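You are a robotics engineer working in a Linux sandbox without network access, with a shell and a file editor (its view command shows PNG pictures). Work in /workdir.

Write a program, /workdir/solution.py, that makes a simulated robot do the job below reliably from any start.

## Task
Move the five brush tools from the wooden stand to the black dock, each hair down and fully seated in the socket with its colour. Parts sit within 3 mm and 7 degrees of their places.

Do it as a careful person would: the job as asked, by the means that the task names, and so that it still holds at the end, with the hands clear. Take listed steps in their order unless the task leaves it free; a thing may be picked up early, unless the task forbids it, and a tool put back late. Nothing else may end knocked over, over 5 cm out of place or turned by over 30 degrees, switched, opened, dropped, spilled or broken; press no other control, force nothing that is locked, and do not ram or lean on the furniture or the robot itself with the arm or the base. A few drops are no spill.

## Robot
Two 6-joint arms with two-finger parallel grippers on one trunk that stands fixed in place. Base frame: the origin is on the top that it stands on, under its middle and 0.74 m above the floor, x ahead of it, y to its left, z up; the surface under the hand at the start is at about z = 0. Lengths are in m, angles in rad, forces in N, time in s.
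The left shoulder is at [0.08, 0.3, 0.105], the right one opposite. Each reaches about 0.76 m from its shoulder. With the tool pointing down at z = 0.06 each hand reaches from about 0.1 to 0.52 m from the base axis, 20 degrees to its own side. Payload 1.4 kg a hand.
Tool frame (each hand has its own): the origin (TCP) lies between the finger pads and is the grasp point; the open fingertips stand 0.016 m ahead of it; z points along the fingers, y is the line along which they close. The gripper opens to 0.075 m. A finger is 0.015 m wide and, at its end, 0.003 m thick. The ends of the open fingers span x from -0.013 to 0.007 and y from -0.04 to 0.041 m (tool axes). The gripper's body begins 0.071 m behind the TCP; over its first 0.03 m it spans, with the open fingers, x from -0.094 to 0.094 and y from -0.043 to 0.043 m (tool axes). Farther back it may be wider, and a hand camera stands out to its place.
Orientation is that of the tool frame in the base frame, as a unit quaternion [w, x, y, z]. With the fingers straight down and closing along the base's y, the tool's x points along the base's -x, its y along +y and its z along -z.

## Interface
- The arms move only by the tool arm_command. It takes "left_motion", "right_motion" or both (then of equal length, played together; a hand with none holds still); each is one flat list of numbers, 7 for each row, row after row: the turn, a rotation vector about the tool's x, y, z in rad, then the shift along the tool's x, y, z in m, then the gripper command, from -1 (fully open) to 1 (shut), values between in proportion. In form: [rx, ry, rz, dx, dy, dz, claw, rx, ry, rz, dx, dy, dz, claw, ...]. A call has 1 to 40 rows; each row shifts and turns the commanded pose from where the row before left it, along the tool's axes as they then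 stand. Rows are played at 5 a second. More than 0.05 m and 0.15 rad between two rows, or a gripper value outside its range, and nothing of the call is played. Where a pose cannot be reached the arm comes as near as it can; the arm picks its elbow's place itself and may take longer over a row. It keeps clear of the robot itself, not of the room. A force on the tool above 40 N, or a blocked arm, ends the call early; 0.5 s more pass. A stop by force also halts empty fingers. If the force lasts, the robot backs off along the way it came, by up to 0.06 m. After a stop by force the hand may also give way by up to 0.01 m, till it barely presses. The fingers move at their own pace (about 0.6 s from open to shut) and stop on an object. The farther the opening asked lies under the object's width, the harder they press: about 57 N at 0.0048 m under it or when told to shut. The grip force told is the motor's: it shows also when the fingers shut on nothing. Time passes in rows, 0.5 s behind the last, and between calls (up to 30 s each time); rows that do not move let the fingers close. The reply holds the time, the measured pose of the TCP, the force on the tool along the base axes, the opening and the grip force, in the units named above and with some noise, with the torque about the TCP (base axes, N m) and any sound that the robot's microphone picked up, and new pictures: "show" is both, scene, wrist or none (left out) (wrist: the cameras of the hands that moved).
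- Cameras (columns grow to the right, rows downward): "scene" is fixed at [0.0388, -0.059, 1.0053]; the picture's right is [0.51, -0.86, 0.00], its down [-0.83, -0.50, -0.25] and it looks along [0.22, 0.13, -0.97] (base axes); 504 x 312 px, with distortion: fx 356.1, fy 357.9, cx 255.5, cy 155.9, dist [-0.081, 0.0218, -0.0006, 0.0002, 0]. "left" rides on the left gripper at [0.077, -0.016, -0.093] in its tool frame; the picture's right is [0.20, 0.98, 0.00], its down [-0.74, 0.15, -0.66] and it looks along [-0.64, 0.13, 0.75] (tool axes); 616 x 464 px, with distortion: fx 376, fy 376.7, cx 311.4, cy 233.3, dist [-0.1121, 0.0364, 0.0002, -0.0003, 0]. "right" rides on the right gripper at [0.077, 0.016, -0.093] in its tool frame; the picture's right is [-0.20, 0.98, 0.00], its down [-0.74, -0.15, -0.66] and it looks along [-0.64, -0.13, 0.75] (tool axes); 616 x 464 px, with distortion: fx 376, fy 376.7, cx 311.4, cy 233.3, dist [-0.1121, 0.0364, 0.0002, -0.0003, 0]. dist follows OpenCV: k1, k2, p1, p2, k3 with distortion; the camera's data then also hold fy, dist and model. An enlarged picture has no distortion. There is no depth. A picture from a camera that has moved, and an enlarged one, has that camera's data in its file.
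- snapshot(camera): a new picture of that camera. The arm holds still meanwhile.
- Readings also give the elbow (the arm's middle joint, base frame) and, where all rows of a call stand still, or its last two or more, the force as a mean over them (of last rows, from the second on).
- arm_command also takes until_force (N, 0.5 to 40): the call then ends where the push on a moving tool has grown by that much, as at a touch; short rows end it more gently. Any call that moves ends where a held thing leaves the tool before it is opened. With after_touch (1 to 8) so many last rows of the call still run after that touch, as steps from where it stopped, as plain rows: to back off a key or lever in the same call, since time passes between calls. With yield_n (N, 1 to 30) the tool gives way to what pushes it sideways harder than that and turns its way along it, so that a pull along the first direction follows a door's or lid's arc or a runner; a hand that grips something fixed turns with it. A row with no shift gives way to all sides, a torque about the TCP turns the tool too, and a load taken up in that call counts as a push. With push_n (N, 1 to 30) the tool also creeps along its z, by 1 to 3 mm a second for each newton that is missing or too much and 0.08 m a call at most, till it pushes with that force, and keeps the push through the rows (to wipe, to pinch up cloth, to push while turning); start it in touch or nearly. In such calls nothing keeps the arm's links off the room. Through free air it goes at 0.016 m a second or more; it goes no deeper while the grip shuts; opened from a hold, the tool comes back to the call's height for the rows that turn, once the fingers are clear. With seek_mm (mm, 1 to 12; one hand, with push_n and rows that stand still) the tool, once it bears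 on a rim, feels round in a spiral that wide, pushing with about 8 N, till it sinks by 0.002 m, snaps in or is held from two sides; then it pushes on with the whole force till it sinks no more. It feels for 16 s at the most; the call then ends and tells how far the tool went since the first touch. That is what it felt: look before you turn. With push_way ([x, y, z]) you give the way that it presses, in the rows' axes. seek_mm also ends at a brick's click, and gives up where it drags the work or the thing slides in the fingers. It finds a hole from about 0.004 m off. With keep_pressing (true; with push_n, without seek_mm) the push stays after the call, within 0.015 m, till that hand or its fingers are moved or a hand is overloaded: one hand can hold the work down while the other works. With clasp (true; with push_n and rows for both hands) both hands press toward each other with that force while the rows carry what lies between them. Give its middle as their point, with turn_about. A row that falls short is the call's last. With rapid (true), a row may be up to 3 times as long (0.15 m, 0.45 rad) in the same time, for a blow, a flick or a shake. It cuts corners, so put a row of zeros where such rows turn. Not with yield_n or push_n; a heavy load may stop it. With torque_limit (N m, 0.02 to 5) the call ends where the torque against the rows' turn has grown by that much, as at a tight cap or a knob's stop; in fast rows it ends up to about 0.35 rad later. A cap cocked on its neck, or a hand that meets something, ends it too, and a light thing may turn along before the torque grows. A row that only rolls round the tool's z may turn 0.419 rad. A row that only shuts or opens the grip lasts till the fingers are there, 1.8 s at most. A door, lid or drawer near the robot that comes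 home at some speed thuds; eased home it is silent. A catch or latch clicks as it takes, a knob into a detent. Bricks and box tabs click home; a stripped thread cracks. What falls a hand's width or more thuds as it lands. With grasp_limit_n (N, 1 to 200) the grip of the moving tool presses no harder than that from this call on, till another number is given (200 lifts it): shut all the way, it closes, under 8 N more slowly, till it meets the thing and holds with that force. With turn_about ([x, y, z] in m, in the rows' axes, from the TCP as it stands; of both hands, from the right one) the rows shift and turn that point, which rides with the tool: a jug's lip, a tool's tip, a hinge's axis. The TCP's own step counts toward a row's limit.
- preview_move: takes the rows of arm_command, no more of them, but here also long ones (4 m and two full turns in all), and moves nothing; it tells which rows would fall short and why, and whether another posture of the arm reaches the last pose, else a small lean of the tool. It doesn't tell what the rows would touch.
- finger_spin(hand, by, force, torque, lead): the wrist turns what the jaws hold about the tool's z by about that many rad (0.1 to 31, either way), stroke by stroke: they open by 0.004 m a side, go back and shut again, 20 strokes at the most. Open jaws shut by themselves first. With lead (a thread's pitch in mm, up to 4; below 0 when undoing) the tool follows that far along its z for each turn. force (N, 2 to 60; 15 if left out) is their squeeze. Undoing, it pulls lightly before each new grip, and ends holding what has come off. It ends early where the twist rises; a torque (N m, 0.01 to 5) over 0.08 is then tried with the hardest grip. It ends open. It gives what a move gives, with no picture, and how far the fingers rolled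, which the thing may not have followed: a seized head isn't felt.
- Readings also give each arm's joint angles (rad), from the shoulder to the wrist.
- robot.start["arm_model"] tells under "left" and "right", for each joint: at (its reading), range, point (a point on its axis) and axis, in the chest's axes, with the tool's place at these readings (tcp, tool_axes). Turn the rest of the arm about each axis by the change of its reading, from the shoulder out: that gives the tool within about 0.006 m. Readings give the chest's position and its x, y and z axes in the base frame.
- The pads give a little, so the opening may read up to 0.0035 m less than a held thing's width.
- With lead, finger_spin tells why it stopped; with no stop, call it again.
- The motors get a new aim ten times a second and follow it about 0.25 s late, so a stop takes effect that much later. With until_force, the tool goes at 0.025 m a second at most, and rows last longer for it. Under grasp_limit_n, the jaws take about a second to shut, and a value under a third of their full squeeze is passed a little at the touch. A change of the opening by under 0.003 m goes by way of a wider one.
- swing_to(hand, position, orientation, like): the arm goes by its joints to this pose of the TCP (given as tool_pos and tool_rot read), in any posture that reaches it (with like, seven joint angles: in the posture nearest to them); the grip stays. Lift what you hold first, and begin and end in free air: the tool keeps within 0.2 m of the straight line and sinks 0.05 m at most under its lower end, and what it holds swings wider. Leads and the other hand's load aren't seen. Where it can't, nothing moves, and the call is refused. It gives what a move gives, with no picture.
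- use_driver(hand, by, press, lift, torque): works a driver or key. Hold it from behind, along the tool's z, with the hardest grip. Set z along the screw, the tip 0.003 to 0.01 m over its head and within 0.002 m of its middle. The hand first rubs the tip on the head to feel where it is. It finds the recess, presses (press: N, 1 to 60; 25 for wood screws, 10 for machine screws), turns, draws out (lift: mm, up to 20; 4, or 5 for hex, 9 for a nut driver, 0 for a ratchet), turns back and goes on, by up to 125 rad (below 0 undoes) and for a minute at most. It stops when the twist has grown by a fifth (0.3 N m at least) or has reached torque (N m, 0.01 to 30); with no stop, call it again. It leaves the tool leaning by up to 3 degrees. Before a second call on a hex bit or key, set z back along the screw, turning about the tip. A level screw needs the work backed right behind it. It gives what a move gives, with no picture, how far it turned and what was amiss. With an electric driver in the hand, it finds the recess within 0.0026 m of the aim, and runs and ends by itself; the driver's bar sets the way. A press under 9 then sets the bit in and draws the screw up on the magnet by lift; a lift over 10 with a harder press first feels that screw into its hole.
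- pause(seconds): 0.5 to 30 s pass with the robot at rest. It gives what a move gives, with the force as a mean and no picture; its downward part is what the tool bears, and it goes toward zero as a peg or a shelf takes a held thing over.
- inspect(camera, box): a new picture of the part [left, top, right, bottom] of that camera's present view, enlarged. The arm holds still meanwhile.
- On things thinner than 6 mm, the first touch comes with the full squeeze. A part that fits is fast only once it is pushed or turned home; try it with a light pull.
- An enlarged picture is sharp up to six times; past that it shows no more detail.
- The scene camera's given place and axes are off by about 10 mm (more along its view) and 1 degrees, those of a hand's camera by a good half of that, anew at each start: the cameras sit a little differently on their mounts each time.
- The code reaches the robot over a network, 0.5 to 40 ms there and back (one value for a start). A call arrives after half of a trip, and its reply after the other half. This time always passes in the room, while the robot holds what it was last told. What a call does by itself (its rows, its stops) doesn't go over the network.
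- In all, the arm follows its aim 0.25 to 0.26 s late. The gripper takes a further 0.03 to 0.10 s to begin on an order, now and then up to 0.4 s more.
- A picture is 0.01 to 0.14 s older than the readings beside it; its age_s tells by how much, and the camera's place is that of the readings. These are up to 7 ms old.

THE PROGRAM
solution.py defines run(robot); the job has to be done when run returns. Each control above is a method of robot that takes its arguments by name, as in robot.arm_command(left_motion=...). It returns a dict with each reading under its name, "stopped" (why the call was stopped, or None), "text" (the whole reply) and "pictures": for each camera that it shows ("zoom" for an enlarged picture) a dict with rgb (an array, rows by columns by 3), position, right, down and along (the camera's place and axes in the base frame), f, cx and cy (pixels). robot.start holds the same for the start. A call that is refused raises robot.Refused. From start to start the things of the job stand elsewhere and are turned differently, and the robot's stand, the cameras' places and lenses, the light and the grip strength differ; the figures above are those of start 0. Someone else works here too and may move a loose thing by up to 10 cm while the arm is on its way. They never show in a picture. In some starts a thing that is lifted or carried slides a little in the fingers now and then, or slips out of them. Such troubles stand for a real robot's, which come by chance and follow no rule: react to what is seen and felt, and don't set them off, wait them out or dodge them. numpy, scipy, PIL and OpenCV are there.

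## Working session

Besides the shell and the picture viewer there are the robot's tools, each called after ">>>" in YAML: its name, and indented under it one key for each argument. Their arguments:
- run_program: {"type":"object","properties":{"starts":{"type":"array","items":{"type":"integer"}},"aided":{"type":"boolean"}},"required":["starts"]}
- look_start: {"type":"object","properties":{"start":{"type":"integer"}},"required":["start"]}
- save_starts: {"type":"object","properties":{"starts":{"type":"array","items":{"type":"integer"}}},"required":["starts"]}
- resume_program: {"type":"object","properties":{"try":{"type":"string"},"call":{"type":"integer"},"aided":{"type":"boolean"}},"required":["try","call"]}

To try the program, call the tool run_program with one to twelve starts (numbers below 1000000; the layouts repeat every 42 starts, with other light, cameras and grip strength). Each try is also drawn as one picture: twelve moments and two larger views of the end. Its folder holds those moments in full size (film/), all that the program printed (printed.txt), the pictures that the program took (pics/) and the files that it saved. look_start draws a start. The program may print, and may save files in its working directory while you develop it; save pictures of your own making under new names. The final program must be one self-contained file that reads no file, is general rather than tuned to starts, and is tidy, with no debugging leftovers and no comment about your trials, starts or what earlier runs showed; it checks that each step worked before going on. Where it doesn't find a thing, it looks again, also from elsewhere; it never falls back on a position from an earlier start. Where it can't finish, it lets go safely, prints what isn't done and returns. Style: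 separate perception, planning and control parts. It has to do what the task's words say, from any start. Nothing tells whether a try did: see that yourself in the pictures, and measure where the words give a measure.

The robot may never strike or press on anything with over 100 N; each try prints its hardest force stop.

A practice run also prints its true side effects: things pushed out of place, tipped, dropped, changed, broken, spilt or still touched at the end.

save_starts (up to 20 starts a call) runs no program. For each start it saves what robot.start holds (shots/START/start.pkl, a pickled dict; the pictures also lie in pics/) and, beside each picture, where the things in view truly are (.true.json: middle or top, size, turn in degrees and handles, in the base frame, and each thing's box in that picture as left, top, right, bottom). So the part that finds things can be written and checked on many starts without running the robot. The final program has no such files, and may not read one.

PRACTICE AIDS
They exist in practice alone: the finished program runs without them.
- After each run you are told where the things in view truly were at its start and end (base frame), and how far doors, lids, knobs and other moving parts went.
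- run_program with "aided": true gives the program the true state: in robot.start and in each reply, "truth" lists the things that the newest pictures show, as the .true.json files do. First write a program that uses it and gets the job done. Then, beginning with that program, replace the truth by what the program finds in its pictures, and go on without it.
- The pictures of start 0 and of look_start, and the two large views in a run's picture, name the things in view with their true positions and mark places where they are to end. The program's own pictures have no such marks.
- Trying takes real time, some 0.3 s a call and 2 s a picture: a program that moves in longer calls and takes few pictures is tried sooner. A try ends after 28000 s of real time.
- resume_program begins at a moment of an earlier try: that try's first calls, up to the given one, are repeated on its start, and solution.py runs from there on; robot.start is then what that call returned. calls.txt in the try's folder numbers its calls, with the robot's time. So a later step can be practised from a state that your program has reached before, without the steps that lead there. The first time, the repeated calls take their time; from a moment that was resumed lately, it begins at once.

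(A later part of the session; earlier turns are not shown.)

```bash
cd /workdir && wc -l src/*.py && cat src/0_head.py src/a_geometry.py src/b_shapes.py
```

```text
    13 src/0_head.py
   202 src/a_geometry.py
   216 src/b_shapes.py
   240 src/c_vision.py
    95 src/d_finding.py
   124 src/d_lost.py
   123 src/e_world.py
   146 src/f_planning.py
   106 src/f_rescue.py
   141 src/g_paths.py
   218 src/h_arm.py
   182 src/i_lookout.py
   198 src/j_job.py
  2004 total
"""Moves the five brush tools from the wooden stand into the dock's sockets of their colours."""

import contextlib
import copy
import itertools
import math
from collections import namedtuple

import cv2
import numpy as np
from scipy.optimize import linear_sum_assignment
from scipy.spatial.transform import Rotation

# ---------------------------------------------------------------- geometry

def rotation(vector):
    """Rotation matrix of a rotation vector."""
    return cv2.Rodrigues(np.asarray(vector, float))[0]


def rotation_vector(matrix):
    return Rotation.from_matrix(matrix[:3, :3]).as_rotvec()


def frame(rot=None, place=(0, 0, 0)):
    pose = np.eye(4)
    if rot is not None:
        pose[:3, :3] = rot
    pose[:3, 3] = place
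    return pose


def upright(place, yaw):
    return frame(rotation([0, 0, yaw]), place)


def inverse(pose):
    return frame(pose[:3, :3].T, -pose[:3, :3].T @ pose[:3, 3])


def moved(pose, points):
    return np.asarray(points) @ pose[:3, :3].T + pose[:3, 3]


def shifted(pose, shift):
    return frame(pose[:3, :3], pose[:3, 3] + shift)


def raised(pose, height):
    return shifted(pose, [0, 0, height])


def backed(tool, distance):
    """The tool drawn back along its fingers."""
    return shifted(tool, -distance * tool[:3, 2])


def nudged(pose, step):
    """The pose turned by step[:3] and shifted by step[3:], in its own axes."""
    return pose @ frame(rotation(step[:3]), step[3:])


def turned(pose, vector, pivot):
    """The pose turned by a rotation vector in base axes about a point."""
    rot = rotation(vector)
    return frame(rot, pivot - rot @ pivot) @ pose


def offset(start, end):
    """The step that nudges start into end."""
    relative = inverse(start) @ end
    return np.r_[rotation_vector(relative), relative[:3, 3]]


def gap(one, other):
    """Distance and angle between two poses."""
    step = offset(one, other)
    return np.linalg.norm(step[3:]), np.linalg.norm(step[:3])


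def yaw_of(pose):
    return math.atan2(pose[1, 0], pose[0, 0])


def lean_of(pose):
    return math.acos(min(1.0, pose[2, 2]))


def wrapped(angle, period=2 * math.pi):
    return (angle + period / 2) % period - period / 2


def hand_pose(place, heading, tilt):
    """Fingers down, leaning by tilt so that they point toward the heading."""
    return frame(rotation([0, 0, heading]) @ rotation([0, -tilt, 0]) @ np.diag([-1.0, 1, -1]), place)


def heading_of(tool):
    """The level direction away from the hand's camera, across the line along which the fingers close."""
    return np.cross(tool[:3, 1], (0, 0, 1))


class Kinematics:
    """One arm: a base yaw, three parallel pitch joints, a side lean and a roll.

    It truly stands off its readings by self.errors: six of the joints, then a turn and a shift of its base.
    """

    JOINTS = [0, 1, 3, 4, 5, 6]
    CAMERA = (0.077, 0, -0.093)

    def __init__(self, model, chest):
        self.rest = np.array(model["at"])[self.JOINTS]
        self.low, self.high = np.array(model["range"])[self.JOINTS].T
        self.points = np.array(model["point"])[self.JOINTS] + chest
        self.axes = np.array(model["axis"])[self.JOINTS]
        self.axes /= np.linalg.norm(self.axes, axis=1)[:, None]
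        self.twists = np.zeros((6, 4, 4))
        self.twists[:, :3, :3] = np.cross(np.eye(3), self.axes[:, None])
        self.twists[:, :3, 3] = np.cross(self.points, self.axes)
        left, _, right = np.linalg.svd(np.array(model["tool_axes"]).T)
        self.tool = frame(left @ right, np.array(model["tcp"]) + chest)
        self.base = self.points[0]
        self.wrist = self.points[5] + self.axes[5] * ((self.points[4] - self.points[5]) @ self.axes[5])
        self.wrist_in_tool = moved(inverse(self.tool), self.wrist)
        self.shoulder = (np.linalg.norm((self.points[1] - self.base)[:2]), self.points[1][2])
        self.lengths = np.linalg.norm(np.diff([*self.points[1:4], self.wrist], axis=0), axis=1)
        self.signs = np.sign([self.axes[0][2], *self.axes[1:4, 1], self.axes[4][0], -self.axes[5][2]])
        self.zero = self.rest - self.signs * self._angles(self.tool)
        self.calibrate(np.zeros(12))

    def calibrate(self, errors):
        self.errors, self.into = errors, inverse(self.footing(errors))

    def footing(self, errors):
        return shifted(turned(np.eye(4), errors[6:9], self.base), errors[9:])

    def _angles(self, pose):
        wrist = pose[:3, :3] @ self.wrist_in_tool + pose[:3, 3]
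        dx, dy = wrist[0] - self.base[0], wrist[1] - self.base[1]
        yaw = math.atan2(dy, dx)
        cos, sin = math.cos(yaw), math.sin(yaw)
        rot = np.array([[cos, sin, 0], [-sin, cos, 0], [0, 0, 1]]) @ pose[:3, :3]
        pitch = math.atan2(rot[0, 2], -rot[2, 2])
        side = math.asin(max(-1.0, min(1.0, rot[1, 2])))
        roll = math.atan2(rot[1, 0], rot[1, 1])
        upper, fore, last = self.lengths
        out = math.hypot(dx, dy) - self.shoulder[0] - last * math.sin(pitch)
        up = wrist[2] - self.shoulder[1] + last * math.cos(pitch)
        bend = (out * out + up * up - upper * upper - fore * fore) / (2 * upper * fore)
        if abs(bend) > 1:
            return None
        bend = math.acos(bend)
        rise = math.atan2(up, out) + math.atan2(fore * math.sin(bend), upper + fore * math.cos(bend))
        return np.array([yaw, -rise, bend, rise - bend - pitch, side, roll])

    def solve(self, pose):
        """Joint angles of a pose, regardless of their limits; None beyond the arm's length."""
        angles = self._angles(pose)
        return None if angles is None else self.zero + self.signs * angles

    def pose_at(self, joints):
        """The tool's pose at these joint angles, or its poses at many sets of them."""
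        pose = np.eye(4)
        for twist, turn in zip(self.twists, (joints - self.rest).T[..., None, None]):
            pose = pose @ (np.eye(4) + np.sin(turn) * twist + (1 - np.cos(turn)) * (twist @ twist))
        return pose @ self.tool

    def true_pose(self, joints, errors=None):
        """Where the tool truly is at these joint readings."""
        errors = self.errors if errors is None else errors
        return self.footing(errors) @ self.pose_at(joints + errors[:6])

    def joints_for(self, pose):
        """What the joints read when the tool truly is at the pose."""
        joints = self.solve(self.into @ pose)
        return None if joints is None else joints - self.errors[:6]

    def wrist_room(self, x, y):
        """How far a wrist at this place keeps from its own base, the robot's pole and the line between them."""
        return np.minimum(np.minimum(np.hypot(x - self.base[0], y - self.base[1]) - 0.035, np.hypot(x, y) - 0.085), x - 0.05)

    def margin(self, pose):
        """How far, in rad, a true pose keeps from the joint limits, a stretched elbow and the robot's body."""
        joints = self.joints_for(pose)
        if joints is None:
            return -1.0
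        bend = (joints[2] + self.errors[2] - self.zero[2]) * self.signs[2]
        wrist, camera = moved(pose, (self.wrist_in_tool, self.CAMERA))[:, :2]
        room = min(self.wrist_room(*wrist), np.hypot(*camera) - 0.07)
        return min((joints - self.low).min(), (self.high - joints).min(), (bend - 0.3) / 2.5, 3 * room)

    def lean_motor(self, pose):
        """Where the motor of the side lean is: it stands out from the wrist, away from the arm's base."""
        wrist = moved(pose, self.wrist_in_tool)
        out = np.cross(pose[:3, 2], rotation([0, 0, self.bearing(wrist)])[:, 1])
        return wrist + 0.045 * out / np.linalg.norm(out)

    def bearing(self, point):
        return math.atan2(point[1] - self.base[1], point[0] - self.base[0])

    def within_reach(self, pose, pivot, most, margin=0.025):
        """The pose, leaning back toward the arm's base about pivot by as little as gives it this margin.

        If no lean does, it is the one that comes nearest, or None if that is not near.
        """
        bearing, least, nearest = self.bearing(pivot), margin - 0.03, None
        for lean in np.arange(0, most + 1e-6, 0.015):
            leaning = turned(pose, [lean * math.sin(bearing), -lean * math.cos(bearing), 0], pivot)
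            room = self.margin(leaning)
            if room >= margin:
                return leaning
            if room > least + 0.002:
                least, nearest = room, leaning
        return nearest
# ---------------------------------------------------------------- shapes of the things

COLOURS = ("red", "yellow", "green", "blue", "white")
SURFACES = COLOURS + ("paint", "wood", "not wood", "dark", "any")

# A brush's frame lies under the middle of its block, x along the long side. The frames of the
# stand and the dock lie in the middle of their top faces, x along the long side.
BLOCK = (0.036, 0.028, 0.034)
TENON = (0.024, 0.016, 0.012)
BLOCK_MIDDLE = np.array([0, 0, BLOCK[2] / 2])
KNOB = 0.0036
KNOB_TOP = 0.0414
FERRULE_DROP = 0.0254
BRUSH_DROP = 0.0635
SHAFT = 0.007

TOP = 0.082
STAND = (0.23, 0.12)
STAND_BOARD = 0.012
DOCK = (0.308, 0.056)
DOCK_PLATE = 0.012
DOCK_LEG = 0.008
DOCK_FOOT = (0.348, 0.069, 0.003)
SOCKET_PITCH = 0.058
LABEL = (0.040, 0.0128)
OPENINGS = {
    "stand": np.array([(-0.075, 0.032, 0), (0, 0.032, 0), (0.075, 0.032, 0), (-0.0375, -0.032, 0), (0.0375, -0.032, 0)]),
    "dock": np.array([(index * SOCKET_PITCH, 0, 0) for index in range(-2, 3)]),
}

FULL_OPENING = 0.075
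# Outline of the finger on the +y side in tool axes, y counted from its inner face: up the inner
# edge, over the tip and down the outer edge.
FINGER_OUTLINE = np.array([
    (-0.0441, 0.0003, -0.0346), (-0.0075, -0.0003, 0.0134), (0.0030, 0.0, 0.0159),
    (0.0065, 0.0019, 0.0160), (0.0072, 0.0066, -0.0134), (0.0081, 0.0169, -0.0405)])
FINGER_ROOT = np.array([(0.009, 0.027, -0.058), (0.009, 0.0, -0.058), (-0.065, 0.0, -0.062), (-0.065, 0.027, -0.062)])
# Where the left hand's camera is meant to sit on its gripper; the right one is its mirror image.
LEFT_MOUNT = frame(Rotation.from_matrix(np.array([[0.202, 0.979, 0.0], [-0.739, 0.152, -0.657],
                                                  [-0.643, 0.133, 0.754]]).T).as_matrix(), (0.0775, -0.0161, -0.0932))
MOUNTS = {"left": LEFT_MOUNT, "right": np.diag([1.0, -1, 1, 1]) @ LEFT_MOUNT @ np.diag([-1.0, 1, 1, 1])}


class Box:
    """A box of one surface, with edges rounded by some radius. Without a surface it only hides things."""

    def __init__(self, surface, size, middle, rounding=0.0, pose=None, outlined=True):
        self.surface, self.half, self.rounding, self.outlined = surface, np.array(size) / 2, rounding, outlined
        self.pose = frame(place=middle) if pose is None else pose @ frame(place=middle)
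        self.into = inverse(self.pose)

    def placed(self, pose):
        return Box(self.surface, 2 * self.half, (0, 0, 0), self.rounding, pose @ self.pose, self.outlined)

    def corners(self):
        return moved(self.pose, np.array(list(itertools.product((-1, 1), repeat=3))) * self.half)

    def entry(self, eye, points):
        """Where the rays from eye to points enter the box, as a share of their length; else inf."""
        start = moved(self.into, eye)
        rays = moved(self.into, points) - start
        rays[np.abs(rays) < 1e-9] = 1e-9
        half = self.half - 0.4 * self.rounding
        one, other = (-half - start) / rays, (half - start) / rays
        near, far = np.minimum(one, other).max(axis=-1), np.maximum(one, other).min(axis=-1)
        return np.where((near < far) & (far > 0), near, np.inf)

    def distance(self, points):
        """How far the points lie outside the box; below zero inside."""
        beyond = np.abs(moved(self.into, points)) - self.half + self.rounding
        return np.linalg.norm(np.maximum(beyond, 0), axis=-1) + np.minimum(beyond.max(axis=-1), 0) - self.rounding

    def outline(self, eye):
        """Its silhouette from eye, as (start, end, outward, surface) lines."""
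        start = moved(self.into, eye)
        core = self.half - self.rounding
        for axis, one, other in itertools.product(range(3), (-1, 1), (-1, 1)):
            first, second = (axis + 1) % 3, (axis + 2) % 3
            if (one * start[first] > self.half[first]) == (other * start[second] > self.half[second]):
                continue
            corner, along = np.zeros(3), np.eye(3)[axis]
            corner[[first, second]] = one * core[first], other * core[second]
            outward = np.cross(along, corner - start)
            outward *= np.sign(outward @ corner) / np.linalg.norm(outward)
            corner += self.rounding * outward
            yield (moved(self.pose, corner - core[axis] * along), moved(self.pose, corner + core[axis] * along),
                   self.pose[:3, :3] @ outward, self.surface)


TABLE = Box(None, (3, 3, 0.1), (0, 0, -0.05))


class Shape:
    """What a camera sees of a thing: boxes, lines drawn on their faces, and spots of known surface."""

    def __init__(self, boxes=(), lines=(), spots=()):
        self.boxes, self.lines, self.spots = list(boxes), list(lines), list(spots)

    def placed(self, pose):
        rot = pose[:3, :3]
        return Shape([box.placed(pose) for box in self.boxes],
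                     [(moved(pose, start), moved(pose, end), rot @ outward, surface, rot @ normal)
                      for start, end, outward, surface, normal in self.lines],
                     [(moved(pose, point), surface) for point, surface in self.spots])

    def __add__(self, other):
        return Shape(self.boxes + other.boxes, self.lines + other.lines, self.spots + other.spots)

    def edges(self, eye):
        """Lines to be expected from eye, as (start, end, outward, surface)."""
        for box in self.boxes:
            if box.surface and box.outlined:
                yield from box.outline(eye)
        for start, end, outward, surface, normal in self.lines:
            sight = eye - start
            if sight @ normal > 0.15 * np.linalg.norm(sight):
                yield start, end, outward, surface


def block_shape(colour):
    """A brush as far as it shows when it sits in a hole or socket."""
    spots = [(np.array([x, y, z]), colour) for x in (-0.012, 0.012) for y in (-0.009, 0.009) for z in (0.012, 0.028)]
    return Shape([Box(colour, BLOCK, (0, 0, BLOCK[2] / 2), 0.002)], spots=spots)


def head_shape(colour):
    """A brush's block with the tenon under it."""
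    return block_shape(colour) + Shape([Box(colour, np.add(TENON, (0, 0, 0.006)), (0, 0, 0.003 - TENON[2] / 2), 0.0025)])


def brush_shape(colour):
    shaft = Box(None, (SHAFT, SHAFT, BRUSH_DROP - TENON[2]), (0, 0, -(BRUSH_DROP + TENON[2]) / 2))
    return head_shape(colour) + Shape([shaft])


def held_shape(colour, eye):
    """A brush with the lines across it, from knob to hair, that tell how it leans toward or away from the eye."""
    axis = int(abs(eye[1]) > abs(eye[0]))
    front, across, up = np.sign(eye[axis]) * np.eye(3)[axis], np.eye(3)[1 - axis], np.eye(3)[2]
    half, lines = BLOCK[axis] / 2, []
    for forward, height, width in (
            (0, KNOB_TOP, 0.002), (KNOB / 2, BLOCK[2], 0.002), (0.0004 - half, BLOCK[2], 0.02),
            (half - 0.0005, BLOCK[2] + 0.0003, 0.02), (half, 0.0008, 0.02),
            (TENON[axis] / 2 - 0.0007, 0.0003 - TENON[2], 0.01), (SHAFT / 2, -FERRULE_DROP, 0.003), (0, -BRUSH_DROP, 0.002)):
        middle = forward * front + height * up
        lines.append((middle - across * width / 2, middle + across * width / 2, up, "any", front))
    return head_shape(colour) + Shape(lines=lines)


def unknown_block_shape():
    """A block of any colour that may be turned any way."""
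    spots = [(np.array([x, y, z]), "paint") for x in (-0.008, 0.008) for y in (-0.008, 0.008) for z in (0.012, 0.03)]
    return Shape([Box(None, (0.04, 0.04, BLOCK[2]), (0, 0, BLOCK[2] / 2))], spots=spots)


def stand_shape():
    length, width = STAND
    boxes = [Box("wood", (length, width, STAND_BOARD), (0, 0, z)) for z in (-STAND_BOARD / 2, STAND_BOARD / 2 - TOP)]
    boxes += [Box("wood", (STAND_BOARD, width, TOP), (side * (length - STAND_BOARD) / 2, 0, -TOP / 2))
              for side in (-1, 1)]
    spots = [(np.array([x, y, 0]), "wood") for x in np.linspace(-0.108, 0.108, 7) for y in (-0.054, 0, 0.054)]
    around = [(x, y) for x in np.linspace(-0.1, 0.1, 5) for y in (-0.073, 0.073)]
    around += [(x, y) for x in (-0.128, 0.128) for y in (-0.045, 0, 0.045)]
    return Shape(boxes, spots=spots + [(np.array([x, y, 0]), "not wood") for x, y in around])


def dock_shape(colours):
    """The dock, with a label wrapped over the plate's rim on both sides of each socket."""
    length, width = DOCK
    boxes = [Box("dark", (length, width, DOCK_PLATE), (0, 0, -DOCK_PLATE / 2), outlined=False),
             Box("dark", DOCK_FOOT, (0, 0, DOCK_FOOT[2] / 2 - TOP))]
    boxes += [Box("dark", (DOCK_LEG, width, TOP), (side * (length - DOCK_LEG) / 2, 0, -TOP / 2)) for side in (-1, 1)]
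    along, across, up = np.eye(3)
    cuts = [-length / 2, *(x + end * LABEL[0] / 2 for x in OPENINGS["dock"][:, 0] for end in (-1, 1)), length / 2]
    surfaces = ["dark", *(surface for colour in colours for surface in (colour, "dark"))]
    lines, spots = [], []
    for (start, end, surface), out in itertools.product(zip(cuts, cuts[1:], surfaces), (-across, across)):
        rim = np.outer((start, end), along) + out * width / 2
        inner, lower = rim - out * LABEL[1], rim - up * DOCK_PLATE
        lines += [(*lower, -up, surface, out), (*rim, out, surface, -out)]
        spots += [(point, surface) for point in np.linspace(*(rim + inner) / 2, 5)[1::2]]
        if surface != "dark":
            lines.append((*inner, -out, surface, up))
            for corner, outward in enumerate((-along, along)):
                lines += [(inner[corner], rim[corner], outward, surface, up), (lower[corner], rim[corner], outward, surface, out)]
    spots += [(socket + side * along * SOCKET_PITCH / 3, "dark") for socket in OPENINGS["dock"] for side in (-1, 1)]
    return Shape(boxes, lines, spots)


def fingers_shape(opening, eye):
    """The outlines of both fingers, in tool axes, as the hand's camera at eye sees them."""
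    lines = []
    for side in (-1, 1):
        outline = finger_corners(side, opening)[:len(FINGER_OUTLINE)]
        for start, end in zip(outline, outline[1:]):
            outward = np.cross(end - start, start - eye)
            outward *= np.sign(outward @ (start - outline.mean(axis=0))) / np.linalg.norm(outward)
            lines.append((start, end, outward, "dark", (eye - start) / np.linalg.norm(eye - start)))
    return Shape(lines=lines)


def finger_corners(side, opening):
    return (np.vstack([FINGER_OUTLINE, FINGER_ROOT]) + (0, opening / 2, 0)) * (1, side, 1)


def hand_spheres(mount, opening):
    """Middles (tool axes) and radii of spheres that cover the hand and some room around it."""
    spheres = [(*mount[:3, 3], 0.024)]
    spheres += [(*point, 0.016) for point in np.linspace(mount[:3, 3], (0, 0, -0.1), 5)]
    spheres += [(x, y, -0.086, 0.024) for x in (-0.08, -0.04, 0) for y in (-0.03, 0, 0.03)]
    spheres += [(-0.044, 0, z, 0.05) for z in (-0.13, -0.17)]
    for side in (-1, 1):
        corners = finger_corners(side, opening)
        spheres += [(*point, 0.0025) for pair in zip(corners, corners[1:]) for point in np.linspace(*pair, 3, False)]
    spheres = np.array(spheres)
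    return spheres[:, :3], spheres[:, 3]
```

```bash
cd /workdir && cat src/f_planning.py src/f_rescue.py
```

```text
# ---------------------------------------------------------------- planning: which hand moves which brush

GRIP_HEIGHT = 0.022
GRIP_ROOM = 0.006
TILTS = np.radians(np.arange(10, 61, 5))
HOVER = BRUSH_DROP + 0.012
ENTRY = TENON[2] + 0.005
HIDDEN_COST = 0.6

Move = namedtuple("Move", "colour side grip target")


def grip_pose(quarter, tilt):
    """The tool in a brush's frame. Even quarters close across the block's short side."""
    return hand_pose((0, 0, GRIP_HEIGHT), quarter * math.pi / 2, tilt)


def tilt_of(grip):
    """How far a grip leans; above zero the hand's camera goes down toward the hair."""
    return math.atan2(-grip[2, 0], -grip[2, 2])


def on_block(grip):
    return grip[2, 3] > -TENON[2]


def can_seat(grip):
    """Whether a grip is square on the block and lets the hand's camera see the whole brush."""
    return on_block(grip) and np.abs(grip[:2, 1]).max() > 0.995 and -0.2 < tilt_of(grip) < 1.25


def grip_across(grip):
    return int(abs(grip[0, 1]) > abs(grip[1, 1]))


def grip_width(across):
    return BLOCK[1 - across]


def squared(load, face):
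    """A brush's pose in tool axes once the pads have brought a face of it, given by its normal, flat between them."""
    load = turned(load, Rotation.align_vectors([(0, 1, 0)], [load[:3, :3] @ face])[0].as_rotvec(), np.zeros(3))
    return shifted(load, (0, -load[1, 3], 0))


def over_seat(kinematics, seat_pose, grip, height, margin=0.025, most_lean=0.2):
    """The tool's pose for a brush at some height over a seat, or None if that is out of reach.

    The brush may lean about the place where it passes the opening: a little, and more once its tenon is out.
    """
    pivot = seat_pose[:3, 3] + (0, 0, max(height - BRUSH_DROP, -0.004))
    most = np.interp(height, (ENTRY, ENTRY + 0.03), (0.05, most_lean))
    return kinematics.within_reach(raised(seat_pose, height) @ grip, pivot, most, margin)


class Planner:
    """Finds the cheapest moves that bring all seated brushes home.

    A brush that no single grip can bring to its socket is set down on the way, in a free hole or
    socket, and gripped anew there by either hand.
    """

    def __init__(self, world, mounts, barred):
        self.world, self.mounts, self.barred = world, mounts, barred
        self.colours = list(world.seats)
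        self.grips = list(itertools.product(mounts, range(4), TILTS))
        self.hands = {(side, across): hand_spheres(mounts[side], grip_width(across) + 2 * GRIP_ROOM)
                      for side in mounts for across in (0, 1)}
        self.goals = [world.goal(colour) for colour in self.colours]
        self.seats = list(world.seats.values()) + [Seat("dock", index, 0.0) for index in range(5)]
        self.seats += [Seat("stand", index, yaw) for index in range(5) for yaw in np.radians(np.arange(0, 180, 15))]
        self.taken = list(world.seats.values()) + self.goals
        self.blocks = [world.room_of(seat) for seat in self.taken]
        self.fixed = [box.placed(world.pose(name))
                      for name, shape in (("stand", stand_shape()), ("dock", dock_shape(COLOURS))) for box in shape.boxes]
        self.fixed += [TABLE, *world.robot_boxes()]
        self.loose = world.loose_boxes()
        table = np.array([[self.stance(seat, side, grip_pose(quarter, tilt)) for side, quarter, tilt in self.grips]
                          for seat in self.seats])
        self.costs, self.hindered, self.hidden = table[..., 0], table[..., 1].astype(int), table[..., 2].astype(int)
        self.known = {}

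    def stance(self, seat, side, grip, least_margin=0.05):
        """What a grip at a seat costs, and as bits which taken seats would be in the hand's way and in its view."""
        kinematics, pose, across = self.world.kinematics[side], self.world.seat_pose(seat), grip_across(grip)
        margin = min(kinematics.margin(raised(pose, height) @ grip) for height in (ENTRY, 0))
        if margin < least_margin or over_seat(kinematics, pose, grip, HOVER, least_margin + 0.03, 0.1) is None:
            return np.inf, 0, 0
        middles, radii = self.hands[side, across]
        middles = moved(pose @ grip, middles)
        if any((box.distance(middles) < radii).any() for box in self.fixed):
            return np.inf, 0, 0
        hindered = sum(1 << bit for bit, (other, box) in enumerate(zip(self.taken, self.blocks))
                       if other[:2] == seat[:2] or (box.distance(middles) < radii).any())
        sight = np.linspace(middles[0], moved(pose, grip[:3, 3]), 8)
        hidden = sum(1 << bit for bit, box in enumerate(self.blocks) if box.distance(sight).min() < 0)
        tilt = tilt_of(grip)
        cost = 0.7 * max(0.0, tilt - 0.4) ** 2 + 0.1 * abs(tilt - 0.35) + 2.0 * max(0.0, 0.16 - margin)
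        cost += 2.0 * any((box.distance(middles) < radii).any() for box in self.loose)
        return cost + 0.5 * self.barred.count((seat[:2], side, across)), hindered, hidden

    def refuge(self, colour, side, grip, least_margin):
        """The cost of the best free seat for a brush that is held with this grip, and that seat or None."""
        options, present = [(np.inf, None)], (1 << len(self.colours)) - 1
        for seat, turn in itertools.product(self.seats[len(self.colours):], (0, math.pi)) if can_seat(grip) else ():
            seat = seat._replace(yaw=seat.yaw + turn)
            cost, hindered, hidden = self.stance(seat, side, grip, least_margin)
            if not hindered & present:
                detour = (seat[:2] != self.world.goal(colour)[:2]) + 0.3 * (seat.fixture == "dock")
                options.append((cost + detour + HIDDEN_COST * bool(hidden & present), seat))
        return min(options, key=lambda option: option[0])

    def route(self, brush, done):
        """Cost and first move of one brush's way home, when the brushes in done are home already."""
        count = len(self.colours)
        present = sum(1 << (other + count * (other in done)) for other in range(count) if other != brush)
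        costs = np.where(self.hindered & present, np.inf, self.costs + HIDDEN_COST * (self.hidden & present > 0))
        costs = costs.reshape(len(self.seats), -1, 2, 2, len(TILTS))
        halves, costs = costs.argmin(axis=2), costs.min(axis=2)
        both = (costs[:, None] + costs[None]).reshape(len(self.seats), len(self.seats), -1)
        steps = 1 + both.min(axis=2)
        goal = count + self.goals[brush].index
        rest = np.where(np.arange(len(self.seats)) == goal, 0.0, np.inf)
        for _ in range(2):
            rest[count:] = np.minimum(rest, (steps + rest).min(axis=1))[count:]
        target = (steps[brush] + rest).argmin()
        arm, across, tilt = np.unravel_index(both[brush, target].argmin(), costs.shape[1:])
        quarter, last = (2 * halves[seat, arm, across, tilt] + across for seat in (brush, target))
        seat = self.seats[target]
        move = Move(self.colours[brush], self.grips[arm * 4 * len(TILTS)][0], grip_pose(quarter, TILTS[tilt]),
                    seat._replace(yaw=wrapped(seat.yaw + (last - quarter) * math.pi / 2)))
        return steps[brush, target] + rest[target], move

    def best(self, done):
        """Cost and first move of the best order for the rest. Leaving a brush out costs much."""
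        if done not in self.known:
            options = [(20.0 * (len(self.colours) - len(done)), None)]
            for brush in set(range(len(self.colours))) - done:
                cost, move = self.route(brush, done)
                if cost < np.inf:
                    options.append((cost + self.best(done | {brush})[0], move))
            self.known[done] = min(options, key=lambda option: option[0])
        return self.known[done]

    def next_move(self):
        return self.best(frozenset(index for index, colour in enumerate(self.colours) if self.world.is_home(colour)))[1]
# ---------------------------------------------------------------- planning: brushes that lie about

APPROACH = 0.08
FERRULE = np.array([0, 0, -0.031])
SPINE = np.linspace((0, 0, -BRUSH_DROP), (0, 0, KNOB_TOP), 12)
DETOUR_COST = 2.5
CLEAR_TO = 0.32  # the table is free of other things than the fixtures up to this x

# A way to take hold of a loose brush: the tool in the brush's frame, and the width between the pads.
Hold = namedtuple("Hold", "kind grip width cost")


def loose_holds():
    """Holds on the block, which may be shallow or out of square, and on the ferrule from any side."""
    for heading, tilt, roll in itertools.product(np.radians(np.arange(0, 360, 15)), np.radians(np.arange(-130, 131, 10)),
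                                                 np.radians(np.arange(-40, 41, 20))):
        askew, hand = abs(wrapped(heading, math.pi / 2)), hand_pose((0, 0, 0), heading, tilt) @ upright((0, 0, 0), roll)
        if askew < 0.3:
            for kind, back, cost in (("deep", 0.009, 0.0), ("shallow", 0.017, 0.6)):
                width = np.abs(hand[:3, 1]) @ BLOCK
                yield Hold(kind, backed(shifted(hand, BLOCK_MIDDLE), back), width, cost + 2 * askew + 4 * abs(roll))
        if abs(math.cos(tilt)) < 0.6:
            grip, width = backed(shifted(hand, FERRULE), 0.008), SHAFT + 0.02 * abs(roll)
            fingers = np.vstack([np.linspace(*finger_corners(side, width)[:2], 12) for side in (-1, 1)])
            if all(box.distance(moved(grip, fingers)).min() > 0.005 for box in head_shape("any").boxes):
                yield Hold("ferrule", grip, width, 0.7 + 4 * abs(roll))


def lying_poses(slope):
    """A brush that rests on the table with its middle over the origin, on each of its sides and turned all ways."""
    for quarter, yaw in itertools.product(range(4), np.radians(np.arange(0, 360, 30))):
        rot = Rotation.from_euler("zyz", (quarter * math.pi / 2, math.pi / 2 - slope, yaw)).as_matrix()
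        x, y, _ = -rot @ SPINE.mean(axis=0)
        yield frame(rot, (x, y, max(BLOCK[quarter % 2] / 2, SHAFT / 2 + BRUSH_DROP * math.sin(slope))))


class Rescue:
    """Plans how a loose brush gets into a seat: at once, or after it is laid down where it is easier to take."""

    def __init__(self, planner, colour):
        self.planner, self.world, self.colour = planner, planner.world, colour
        self.solids, self.robot = self.world.solids() + self.world.loose_boxes(colour), self.world.robot_boxes()
        self.holds = list(itertools.product(planner.mounts, loose_holds()))
        self.seating = [(side, hold) for side, hold in self.holds if hold.cost < 0.01 and can_seat(hold.grip)]
        self.hands, self.refuges = {}, {}

    def access(self, side, brush, hold):
        """What it costs to bring the open hand around a brush and away again."""
        kinematics, tool = self.world.kinematics[side], brush @ hold.grip
        if tool[2, 2] > -0.5 or tool[1, 3] * np.sign(kinematics.base[1]) < -0.29:
            return np.inf
        way = [backed(tool, share * APPROACH) for share in (0, 0.5, 1)]
        margin = min(kinematics.margin(pose) for pose in way)
        if margin < 0.04:
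            return np.inf
        if (side, hold.width) not in self.hands:
            self.hands[side, hold.width] = hand_spheres(self.planner.mounts[side], hold.width + 2 * GRIP_ROOM)
        middles, radii = self.hands[side, hold.width]
        middles = np.array([[*moved(pose, middles), kinematics.lean_motor(pose)] for pose in way])
        radii = np.append(radii, 0.05)
        room = min((box.distance(middles) - radii).min() for box in self.solids)
        if room < -0.005 or any((box.distance(middles) < radii).any() for box in (TABLE, *self.robot)):
            return np.inf
        beyond = (middles[..., 0] + radii - 0.35 * middles[..., 2]).max() - max(CLEAR_TO, brush[0, 3])
        cost = 2.0 * max(0.0, 0.16 - margin) + 2.0 * ramp(room, 0.012, -0.005) ** 2 + 40 * max(0.0, beyond)
        return cost + hold.cost + (1 + tool[2, 2]) + self.planner.barred.count((self.colour, side, hold.kind))

    def direct(self, brush):
        """Cost, side and hold of the best way to take a brush and seat it with that same hold."""
        options = [(np.inf, None, None)]
        for index, (side, hold) in enumerate(self.seating):
            cost = self.access(side, brush, hold)
            if cost < np.inf:
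                if index not in self.refuges:
                    self.refuges[index] = self.planner.refuge(self.colour, side, hold.grip, 0.06)[0]
                options.append((cost + self.refuges[index], side, hold))
        return min(options, key=lambda option: option[0])

    def take(self, brush):
        """The side and the hold to take a loose brush with; both are None if no hand can get at it."""
        options = [(DETOUR_COST + self.access(side, brush, hold), side, hold) for side, hold in self.holds]
        return min([self.direct(brush), *options], key=lambda option: option[0])[1:]

    def is_clear(self, brush):
        return all(box.distance(moved(brush, SPINE)).min() > 0.04 for box in self.solids + self.robot)

    def clearing(self, side, hold):
        """The pose in which to lay a held brush on the open table so that it is best taken again, or None."""
        places = list(itertools.product(np.linspace(0.1, 0.3, 6), np.linspace(-0.4, 0.36, 20)))
        for slope in (0.0, 0.4, 0.8):
            lying = [shifted(brush, (x, y, 0)) for brush in lying_poses(slope) for x, y in places]
            costs = [(self.access(side, brush, hold), brush) for brush in lying]
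            options = [(cost + min(10.0, self.direct(brush)[0]), brush) for cost, brush in costs
                       if cost < np.inf and self.is_clear(brush)]
            if options:
                return min(options, key=lambda option: option[0])[1]
        return None

    def way_out(self, brush, hold):
        """The shift along its own shaft that draws a brush out of a hole or out from under a fixture."""
        way = brush[:3, 2] * (-1 if hold.kind == "ferrule" else 1)
        way[2] = max(way[2], 0.02)
        for distance in np.arange(0, 0.085, 0.01):
            if all(box.distance(moved(brush, SPINE) + distance * way).min() > 0 for box in self.solids[:2]):
                break
        return distance * way
```

```bash
cd /workdir && cat src/g_paths.py src/h_arm.py
```

```text
# ---------------------------------------------------------------- planning: ways through the air

CLEAR_HEIGHT = TOP + KNOB_TOP + 0.022
POLE_ROOM = 0.05
SHOULDER_ROOM = 0.06  # for the hand's camera, from the arm's upright axis
FINGERTIPS = np.array([0, 0, 0.016])


def straight(start, end, step=0.02, turn=0.08):
    """Poses along the straight way from start to end, without start."""
    distance, angle = gap(start, end)
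    count = max(1, math.ceil(distance / step), math.ceil(angle / turn))
    change = offset(start, end)
    return [nudged(start, change * (index + 1) / count) for index in range(count)]


def by_joints(kinematics, start, end):
    """Poses from start to end with all joints turning evenly, close enough together to be rows."""
    one, other = kinematics.solve(start), kinematics.solve(end)
    for count in itertools.count(1):
        poses = [start, *(kinematics.pose_at(one + (other - one) * index / count) for index in range(1, count)), end]
        if all(np.less(gap(*pair), (0.04, 0.13)).all() for pair in zip(poses, poses[1:])):
            return poses[1:]


def evasion(kinematics, pose, middles, radii):
    """The shift that takes the hand's spheres over all things, and away from the robot's pole and its own shoulder."""
    x, y, z = moved(pose, middles).T
    up = (CLEAR_HEIGHT - 0.008 + radii - z).max()
    ahead = (POLE_ROOM - 0.4 * np.abs(y) + radii - x).max()
    out = SHOULDER_ROOM - math.dist((x[0], y[0]), kinematics.base[:2])
    return np.maximum((ahead, 0, up), 0) + max(out, 0) * rotation([0, 0, kinematics.bearing(pose[:3, 3])])[:, 0]


def air_way(kinematics, start, end, tip, middles, radii):
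    """Tool poses that take the tip up, straight across and down, as far as that keeps the spheres clear.

    The tip and the spheres' middles are points in tool axes; the first sphere is the camera.
    """
    ends = [moved(pose, tip) for pose in (start, end)]
    joints = [kinematics.joints_for(pose) for pose in (start, end)]
    count = max(1, math.ceil(np.linalg.norm(ends[1] - ends[0]) / 0.036), math.ceil(gap(start, end)[1] / 0.12))
    way = []
    for share in np.linspace(0, 1, count + 1):
        point = ends[0] + share * (ends[1] - ends[0])
        between = kinematics.true_pose(joints[0] + share * (joints[1] - joints[0]))
        rot = rotation([0, 0, kinematics.bearing(point) - kinematics.bearing(moved(between, tip))]) @ between[:3, :3]
        point[2] = max(point[2], CLEAR_HEIGHT)
        point += evasion(kinematics, frame(rot, point - rot @ tip), middles, radii)
        for _ in range(4):
            pose = kinematics.within_reach(frame(rot, point - rot @ tip), point, 1.0, 0.03)
            if pose is None:
                lifts = np.linspace(evasion(kinematics, between, middles, radii)[2], 0, 6)
                pose = raised(between, next((lift for lift in lifts if kinematics.margin(raised(between, lift)) > 0.01), 0))
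                break
            shift = evasion(kinematics, pose, middles, radii)
            if np.linalg.norm(shift) < 0.002:
                break
            point += shift
        way.append(pose)
    return way + [end]


def before_seat(kinematics, seat_pose, grip, height, neighbours=()):
    """A pose above a seat and, if reach and neighbours allow, so far back that the hand's camera has it in view."""
    tool = seat_pose @ grip
    height = max(height, CLEAR_HEIGHT + 0.005 - moved(tool, LEFT_MOUNT[:3, 3])[2])
    for distance in (0.055, 0.04, 0.025, 0.01):
        spot = shifted(seat_pose, -distance * heading_of(tool))
        pose = over_seat(kinematics, spot, grip, height)
        if pose is not None and all(box.distance(raised(spot, 0.03)[:3, 3]) > 0.02 for box in neighbours):
            return pose
    return over_seat(kinematics, seat_pose, grip, height)


def park_pose(kinematics):
    """A pose beside the arm's own base, clear of the work."""
    bearing = 0.75 * np.sign(kinematics.base[1])
    x, y = kinematics.base[:2] + 0.19 * np.array([math.cos(bearing), math.sin(bearing)])
    return hand_pose((x, y, 0.25), bearing, 0.45)


def viewpoints(kinematics, view, points, tip, others):
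    """Tool poses from which the hand's camera sees the points well: the best, then the best from other sides.

    view is a picture of that camera in tool axes; others are boxes that may hide the points.
    """
    middle, room = points.mean(axis=0), 0.17
    low, high = kinematics.low + room, kinematics.high - room
    yaw = kinematics.zero[0] + kinematics.signs[0] * kinematics.bearing(middle)
    low[:5] = yaw - 1.0, low[1], 1.0, high[3] - 0.5, kinematics.zero[4] - 0.65
    high[[0, 1, 4]] = yaw + 1.0, 0.5, kinematics.zero[4] + 0.65
    joints = np.random.default_rng(0).uniform(low, high, (120000, 6))
    poses = kinematics.true_pose(joints)
    tips, cameras, wrists = poses @ np.r_[tip, 1], poses @ view.pose, poses @ np.r_[kinematics.wrist_in_tool, 1]
    yaws = kinematics.signs[0] * (joints[:, 0] - kinematics.zero[0])
    ahead = (wrists[:, 0] - kinematics.base[0]) * np.cos(yaws) + (wrists[:, 1] - kinematics.base[1]) * np.sin(yaws)
    usable = (np.minimum(tips[:, 2], cameras[:, 2, 3]) > CLEAR_HEIGHT + 0.025) & (cameras[:, 2, 2] < -0.4)
    usable &= (ahead > 0.08) & (kinematics.wrist_room(*wrists[:, :2].T) > 0.04)
    for x, y in (tips[:, :2].T, cameras[:, :2, 3].T):
        usable &= (0.08 < x) & (x < np.clip(middle[0] + 0.03, 0.28, CLEAR_TO + 0.04)) & (np.hypot(x, y) > 0.15)
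    if not usable.any():
        return
    poses, eyes = poses[usable][:30000], cameras[usable][:30000, None, :3, 3]
    free = cv2.distanceTransform(np.pad(1 - view.hidden[1:-1, 1:-1], 1), cv2.DIST_L2, 3)
    framed = ramp(sampled(free, view.project((points - poses[:, None, :3, 3]) @ poses[:, :3, :3])), 0, 40)
    for box in others:
        framed *= box.entry(eyes, points) > 1
    rays = points - eyes
    lengths = np.linalg.norm(rays, axis=2)
    scores = (framed * ramp(-rays[..., 2] / lengths, -0.2, 0.85) * ramp(lengths, 1.6, 0.28)).mean(axis=1)
    while scores.any():
        pose = poses[scores.argmax()]
        yield pose
        scores[(poses[:, :3, :3] * pose[:3, :3]).sum(axis=(1, 2)) > 1 + 2 * math.cos(0.9)] = 0


def half_table(kinematics):
    """Points all over the part of the table that lies before an arm, at the fixtures' height."""
    side = np.sign(kinematics.base[1])
    return np.array([(x, side * y, TOP) for x in np.linspace(0.12, 0.46, 8) for y in np.linspace(-0.08, 0.42, 11)])


def fixture_points(fixture, pose):
    length, width = STAND if fixture == "stand" else DOCK
    return moved(pose, [(x * length, y * width, 0.015) for x in np.linspace(-0.5, 0.5, 5) for y in (-0.5, 0, 0.5)])


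def looks_around(place, half):
    """The points of a square around a place, once with each choice of viewpoint."""
    steps = np.linspace(-half, half, 4)
    points = np.array([(place[0] + x, place[1] + y, place[2]) for x in steps for y in steps])
    return [(points, choice) for choice in range(3)]


def looks_over_table(place):
    """Looks that cover the table, beginning at a place and going outward."""
    middles = sorted(itertools.product((0.17, 0.42), (-0.36, -0.12, 0.12, 0.36), (0.02,)),
                     key=lambda middle: math.dist(middle, place))
    wide = [look for middle in middles for look in looks_around(middle, 0.11)]
    return looks_around((*place[:2], 0.02), 0.06) + sorted(wide, key=lambda look: look[1])
# ---------------------------------------------------------------- control: one arm

TOUCH = 15.0  # the force at which a gentle move ends


class Setback(Exception):
    """A step did not work out, so the world has to be looked at and planned for anew."""


class Bump(Setback):
    """A quick move was stopped, so the arm may have shifted something."""


class Slip(Setback):
    """A brush has left the fingers at some place."""

    def __init__(self, colour, place):
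        super().__init__(f"the {colour} brush has slipped out of the fingers")
        self.colour, self.place = colour, place


class Arm:
    """Moves one arm. Its methods take and give true poses, as far as the cameras have told them."""

    def __init__(self, robot, side):
        self.robot, self.side, self.reply = robot, side, robot.start
        self.kinematics = Kinematics(robot.start["arm_model"][side], np.array(robot.start["chest position"]))
        self.mount, self.mount_share = MOUNTS[side], 0.0
        self.command, self.claw = self.read_pose, -1.0
        self.correction = np.eye(4)
        self.colour = self.load = None  # the brush in the hand, and its pose in tool axes
        self.span = 0.0  # the opening with which it was taken
        self.parked = False

    def reading(self, name):
        return self.reply[f"{self.side}_{name}"]

    @property
    def read_pose(self):
        w, x, y, z = self.reading("tool_rot")
        return frame(Rotation.from_quat([x, y, z, w]).as_matrix(), self.reading("tool_pos"))

    @property
    def joints(self):
        return self.kinematics.solve(self.read_pose)

    @property
    def pose(self):
        return self.correction @ self.kinematics.true_pose(self.joints)

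    @property
    def opening(self):
        return self.reading("opening")

    @property
    def tip(self):
        """The point of the hand or its brush that reaches farthest down, in tool axes."""
        return FINGERTIPS if self.load is None else moved(self.load, (0, 0, -BRUSH_DROP))

    @property
    def height(self):
        """How high the block in the hand is over the fixtures."""
        return (self.pose @ self.load)[2, 3] - TOP

    def spheres(self):
        """Middles (tool axes) and radii of spheres that cover the hand and its brush: the head if it hangs, else all of it."""
        middles, radii = hand_spheres(self.mount, max(self.opening, FULL_OPENING * (1 - self.claw) / 2))
        if self.load is None:
            return middles, radii
        radius = 0.03 if can_seat(inverse(self.load)) else 0.07
        return np.vstack([middles, moved(self.load, BLOCK_MIDDLE)]), np.append(radii, radius)

    def aim(self, pose):
        """The command that brings the tool to a true pose; at the end of the arm's reach it leans a little."""
        if pose is not None:
            pose = inverse(self.correction) @ pose
            pose = self.kinematics.within_reach(pose, pose[:3, 3], 0.045, 0.012)
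        if pose is None:
            raise Setback("a pose is out of reach")
        return self.kinematics.pose_at(self.kinematics.joints_for(pose))

    def send(self, commands, **options):
        """Plays up to 40 commands as rows. Returns why the arm stopped early, or None."""
        rows = []
        for command in commands:
            rows += [*map(float, offset(self.command, command)), self.claw]
            self.command = command
        try:
            self.reply = self.robot.arm_command(**{f"{self.side}_motion": rows}, **options)
        except self.robot.Refused as refusal:
            return str(refusal)
        return self.reply["stopped"] or ("the arm cannot go that way" if "out of reach" in self.reply["text"] else None)

    def lags(self, distance, angle):
        return np.greater(gap(self.command, self.read_pose), (distance, angle)).any()

    def play(self, commands, **options):
        """Plays the commands, and eases off if something holds the arm up. Returns why it stopped early, or None."""
        self.parked, stopped = False, None
        while commands and not stopped:
            stopped, commands = self.send(commands[:40], **options), commands[40:]
            if not stopped and self.lags(0.02, 0.13):
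                self.send(straight(self.command, self.read_pose)[:40])
                stopped = "the arm is held up"
        if stopped:
            self.command = self.read_pose
        if self.load is not None and self.opening < 0.75 * self.span:
            slip = Slip(self.colour, self.pose[:3, 3])
            self.let_go(self.span)
            raise slip
        return stopped

    def commands(self, poses):
        """Commands, close enough together to be rows, that lead through true poses."""
        commands = [self.command]
        for pose in poses:
            commands += by_joints(self.kinematics, commands[-1], self.aim(pose))
        return commands[1:]

    def follow(self, poses):
        stopped = self.play(self.commands(poses))
        if stopped:
            raise Bump(stopped)

    def feel_along(self, poses):
        """Goes gently through the poses until it touches something. Returns whether it went all the way."""
        return not self.play(self.commands(poses), until_force=TOUCH)

    def head_for(self, pose):
        """Goes to the pose by a way over all things, gently where that comes low. Returns whether nothing was touched."""
        start, self.correction = self.pose, np.eye(4)
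        middles, radii = self.spheres()
        self.aim(pose)
        way = air_way(self.kinematics, start, pose, self.tip, middles, radii)
        lowest = [min(moved(step, self.tip)[2], (moved(step, middles)[:, 2] - radii).min()) for step in way]
        high = next((index for index, height in enumerate(lowest) if height < TOP + 0.008), len(way))
        self.follow(way[:high])
        return self.feel_along(way[high:])

    def travel(self, pose):
        if not self.head_for(pose):
            raise Setback("something is in the hand's way")
        if self.lags(0.008, 0.05):
            self.command = self.read_pose

    def rise(self, height):
        """Goes straight up until the brush in the hand, or one that it might hold, is so high over the fixtures."""
        brush = frame(place=self.pose[:3, 3] - (0, 0, GRIP_HEIGHT)) if self.load is None else self.pose @ self.load
        grip, now = inverse(brush) @ self.pose, brush[2, 3] - TOP
        if now < height - 0.002:
            heights = np.linspace(now, height, 3 + int((height - now) / 0.015))[1:]
            poses = (over_seat(self.kinematics, raised(brush, -now), grip, step) for step in heights)
            self.follow(itertools.takewhile(lambda pose: pose is not None, poses))

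    def settle(self, pose, point=(0, 0, 0), tolerance=0.0007):
        """Works off what friction leaves between the tool and the pose, judged at a point in tool axes."""
        aim = self.aim(pose)
        for _ in range(5):
            miss = (moved(self.pose, point) - moved(pose, point)) * (1, 1, 0.5)
            if np.linalg.norm(miss) < tolerance and gap(self.pose, pose)[1] < 0.015 or self.lags(0.011, 0.08):
                return
            if self.play(straight(self.command, nudged(self.command, 0.7 * offset(self.read_pose, aim)))):
                return

    def approach(self, pose, tolerance):
        """Goes gently straight to the pose and makes sure that it has got there."""
        if self.feel_along(straight(self.pose, pose)):
            self.settle(pose, tolerance=tolerance)
        if self.lags(0.007, 0.05):
            self.play(straight(self.command, self.read_pose))
        if gap(self.pose, pose)[0] > 0.006:
            raise Setback("something is in the hand's way")

    def set_opening(self, opening):
        """Sets the opening for the moves to come."""
        self.claw = float(np.clip(1 - 2 * opening / FULL_OPENING, -1, 1))

    def work_fingers(self, opening):
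        self.set_opening(opening)
        self.play([self.command] * 3)

    def take_hold(self, colour, brush, most):
        """Shuts the fingers on a brush, which is at most so wide between them."""
        grip = inverse(brush) @ self.pose
        load, across = inverse(grip), grip_across(grip)
        axes, width = (np.eye(3)[1 - across], grip_width(across)) if on_block(grip) else ((1, 1, 0), SHAFT)
        self.work_fingers(0)
        if not width - 0.004 < self.opening < most + 0.002:
            self.work_fingers(max(most, self.opening) + 2 * GRIP_ROOM)
            raise Setback(f"the {colour} brush is not in the fingers")
        self.colour, self.span = colour, self.opening
        self.load = squared(load, grip[:3, 1] * axes) if self.opening < width + 0.002 else load

    def let_go(self, opening):
        """Stops pressing on whatever the hand touches and opens the fingers."""
        self.colour = self.load = None
        self.play([self.read_pose])
        self.work_fingers(opening)

    def park(self):
        if not self.parked:
            self.travel(park_pose(self.kinematics))
            self.parked = True

    def view(self):
        """A picture in tool axes that tells what the fingers and their brush hide."""
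        view = hand_picture(self.robot.start["pictures"][self.side], np.eye(4), self.mount, self.opening)
        for box in () if self.load is None else brush_shape(self.colour).placed(self.load).boxes:
            view.hide(box.corners())
        return view

    def picture(self):
        data = self.robot.snapshot(camera=self.side)["pictures"][self.side]
        if self.opening > FULL_OPENING - 0.002 and self.mount_share < 0.93:
            fit = locate_mount(data, MOUNTS[self.side], self.opening)
            if fit.share > self.mount_share:
                self.mount, self.mount_share = fit.pose, fit.share
        return hand_picture(data, self.pose, self.mount, self.opening)
```

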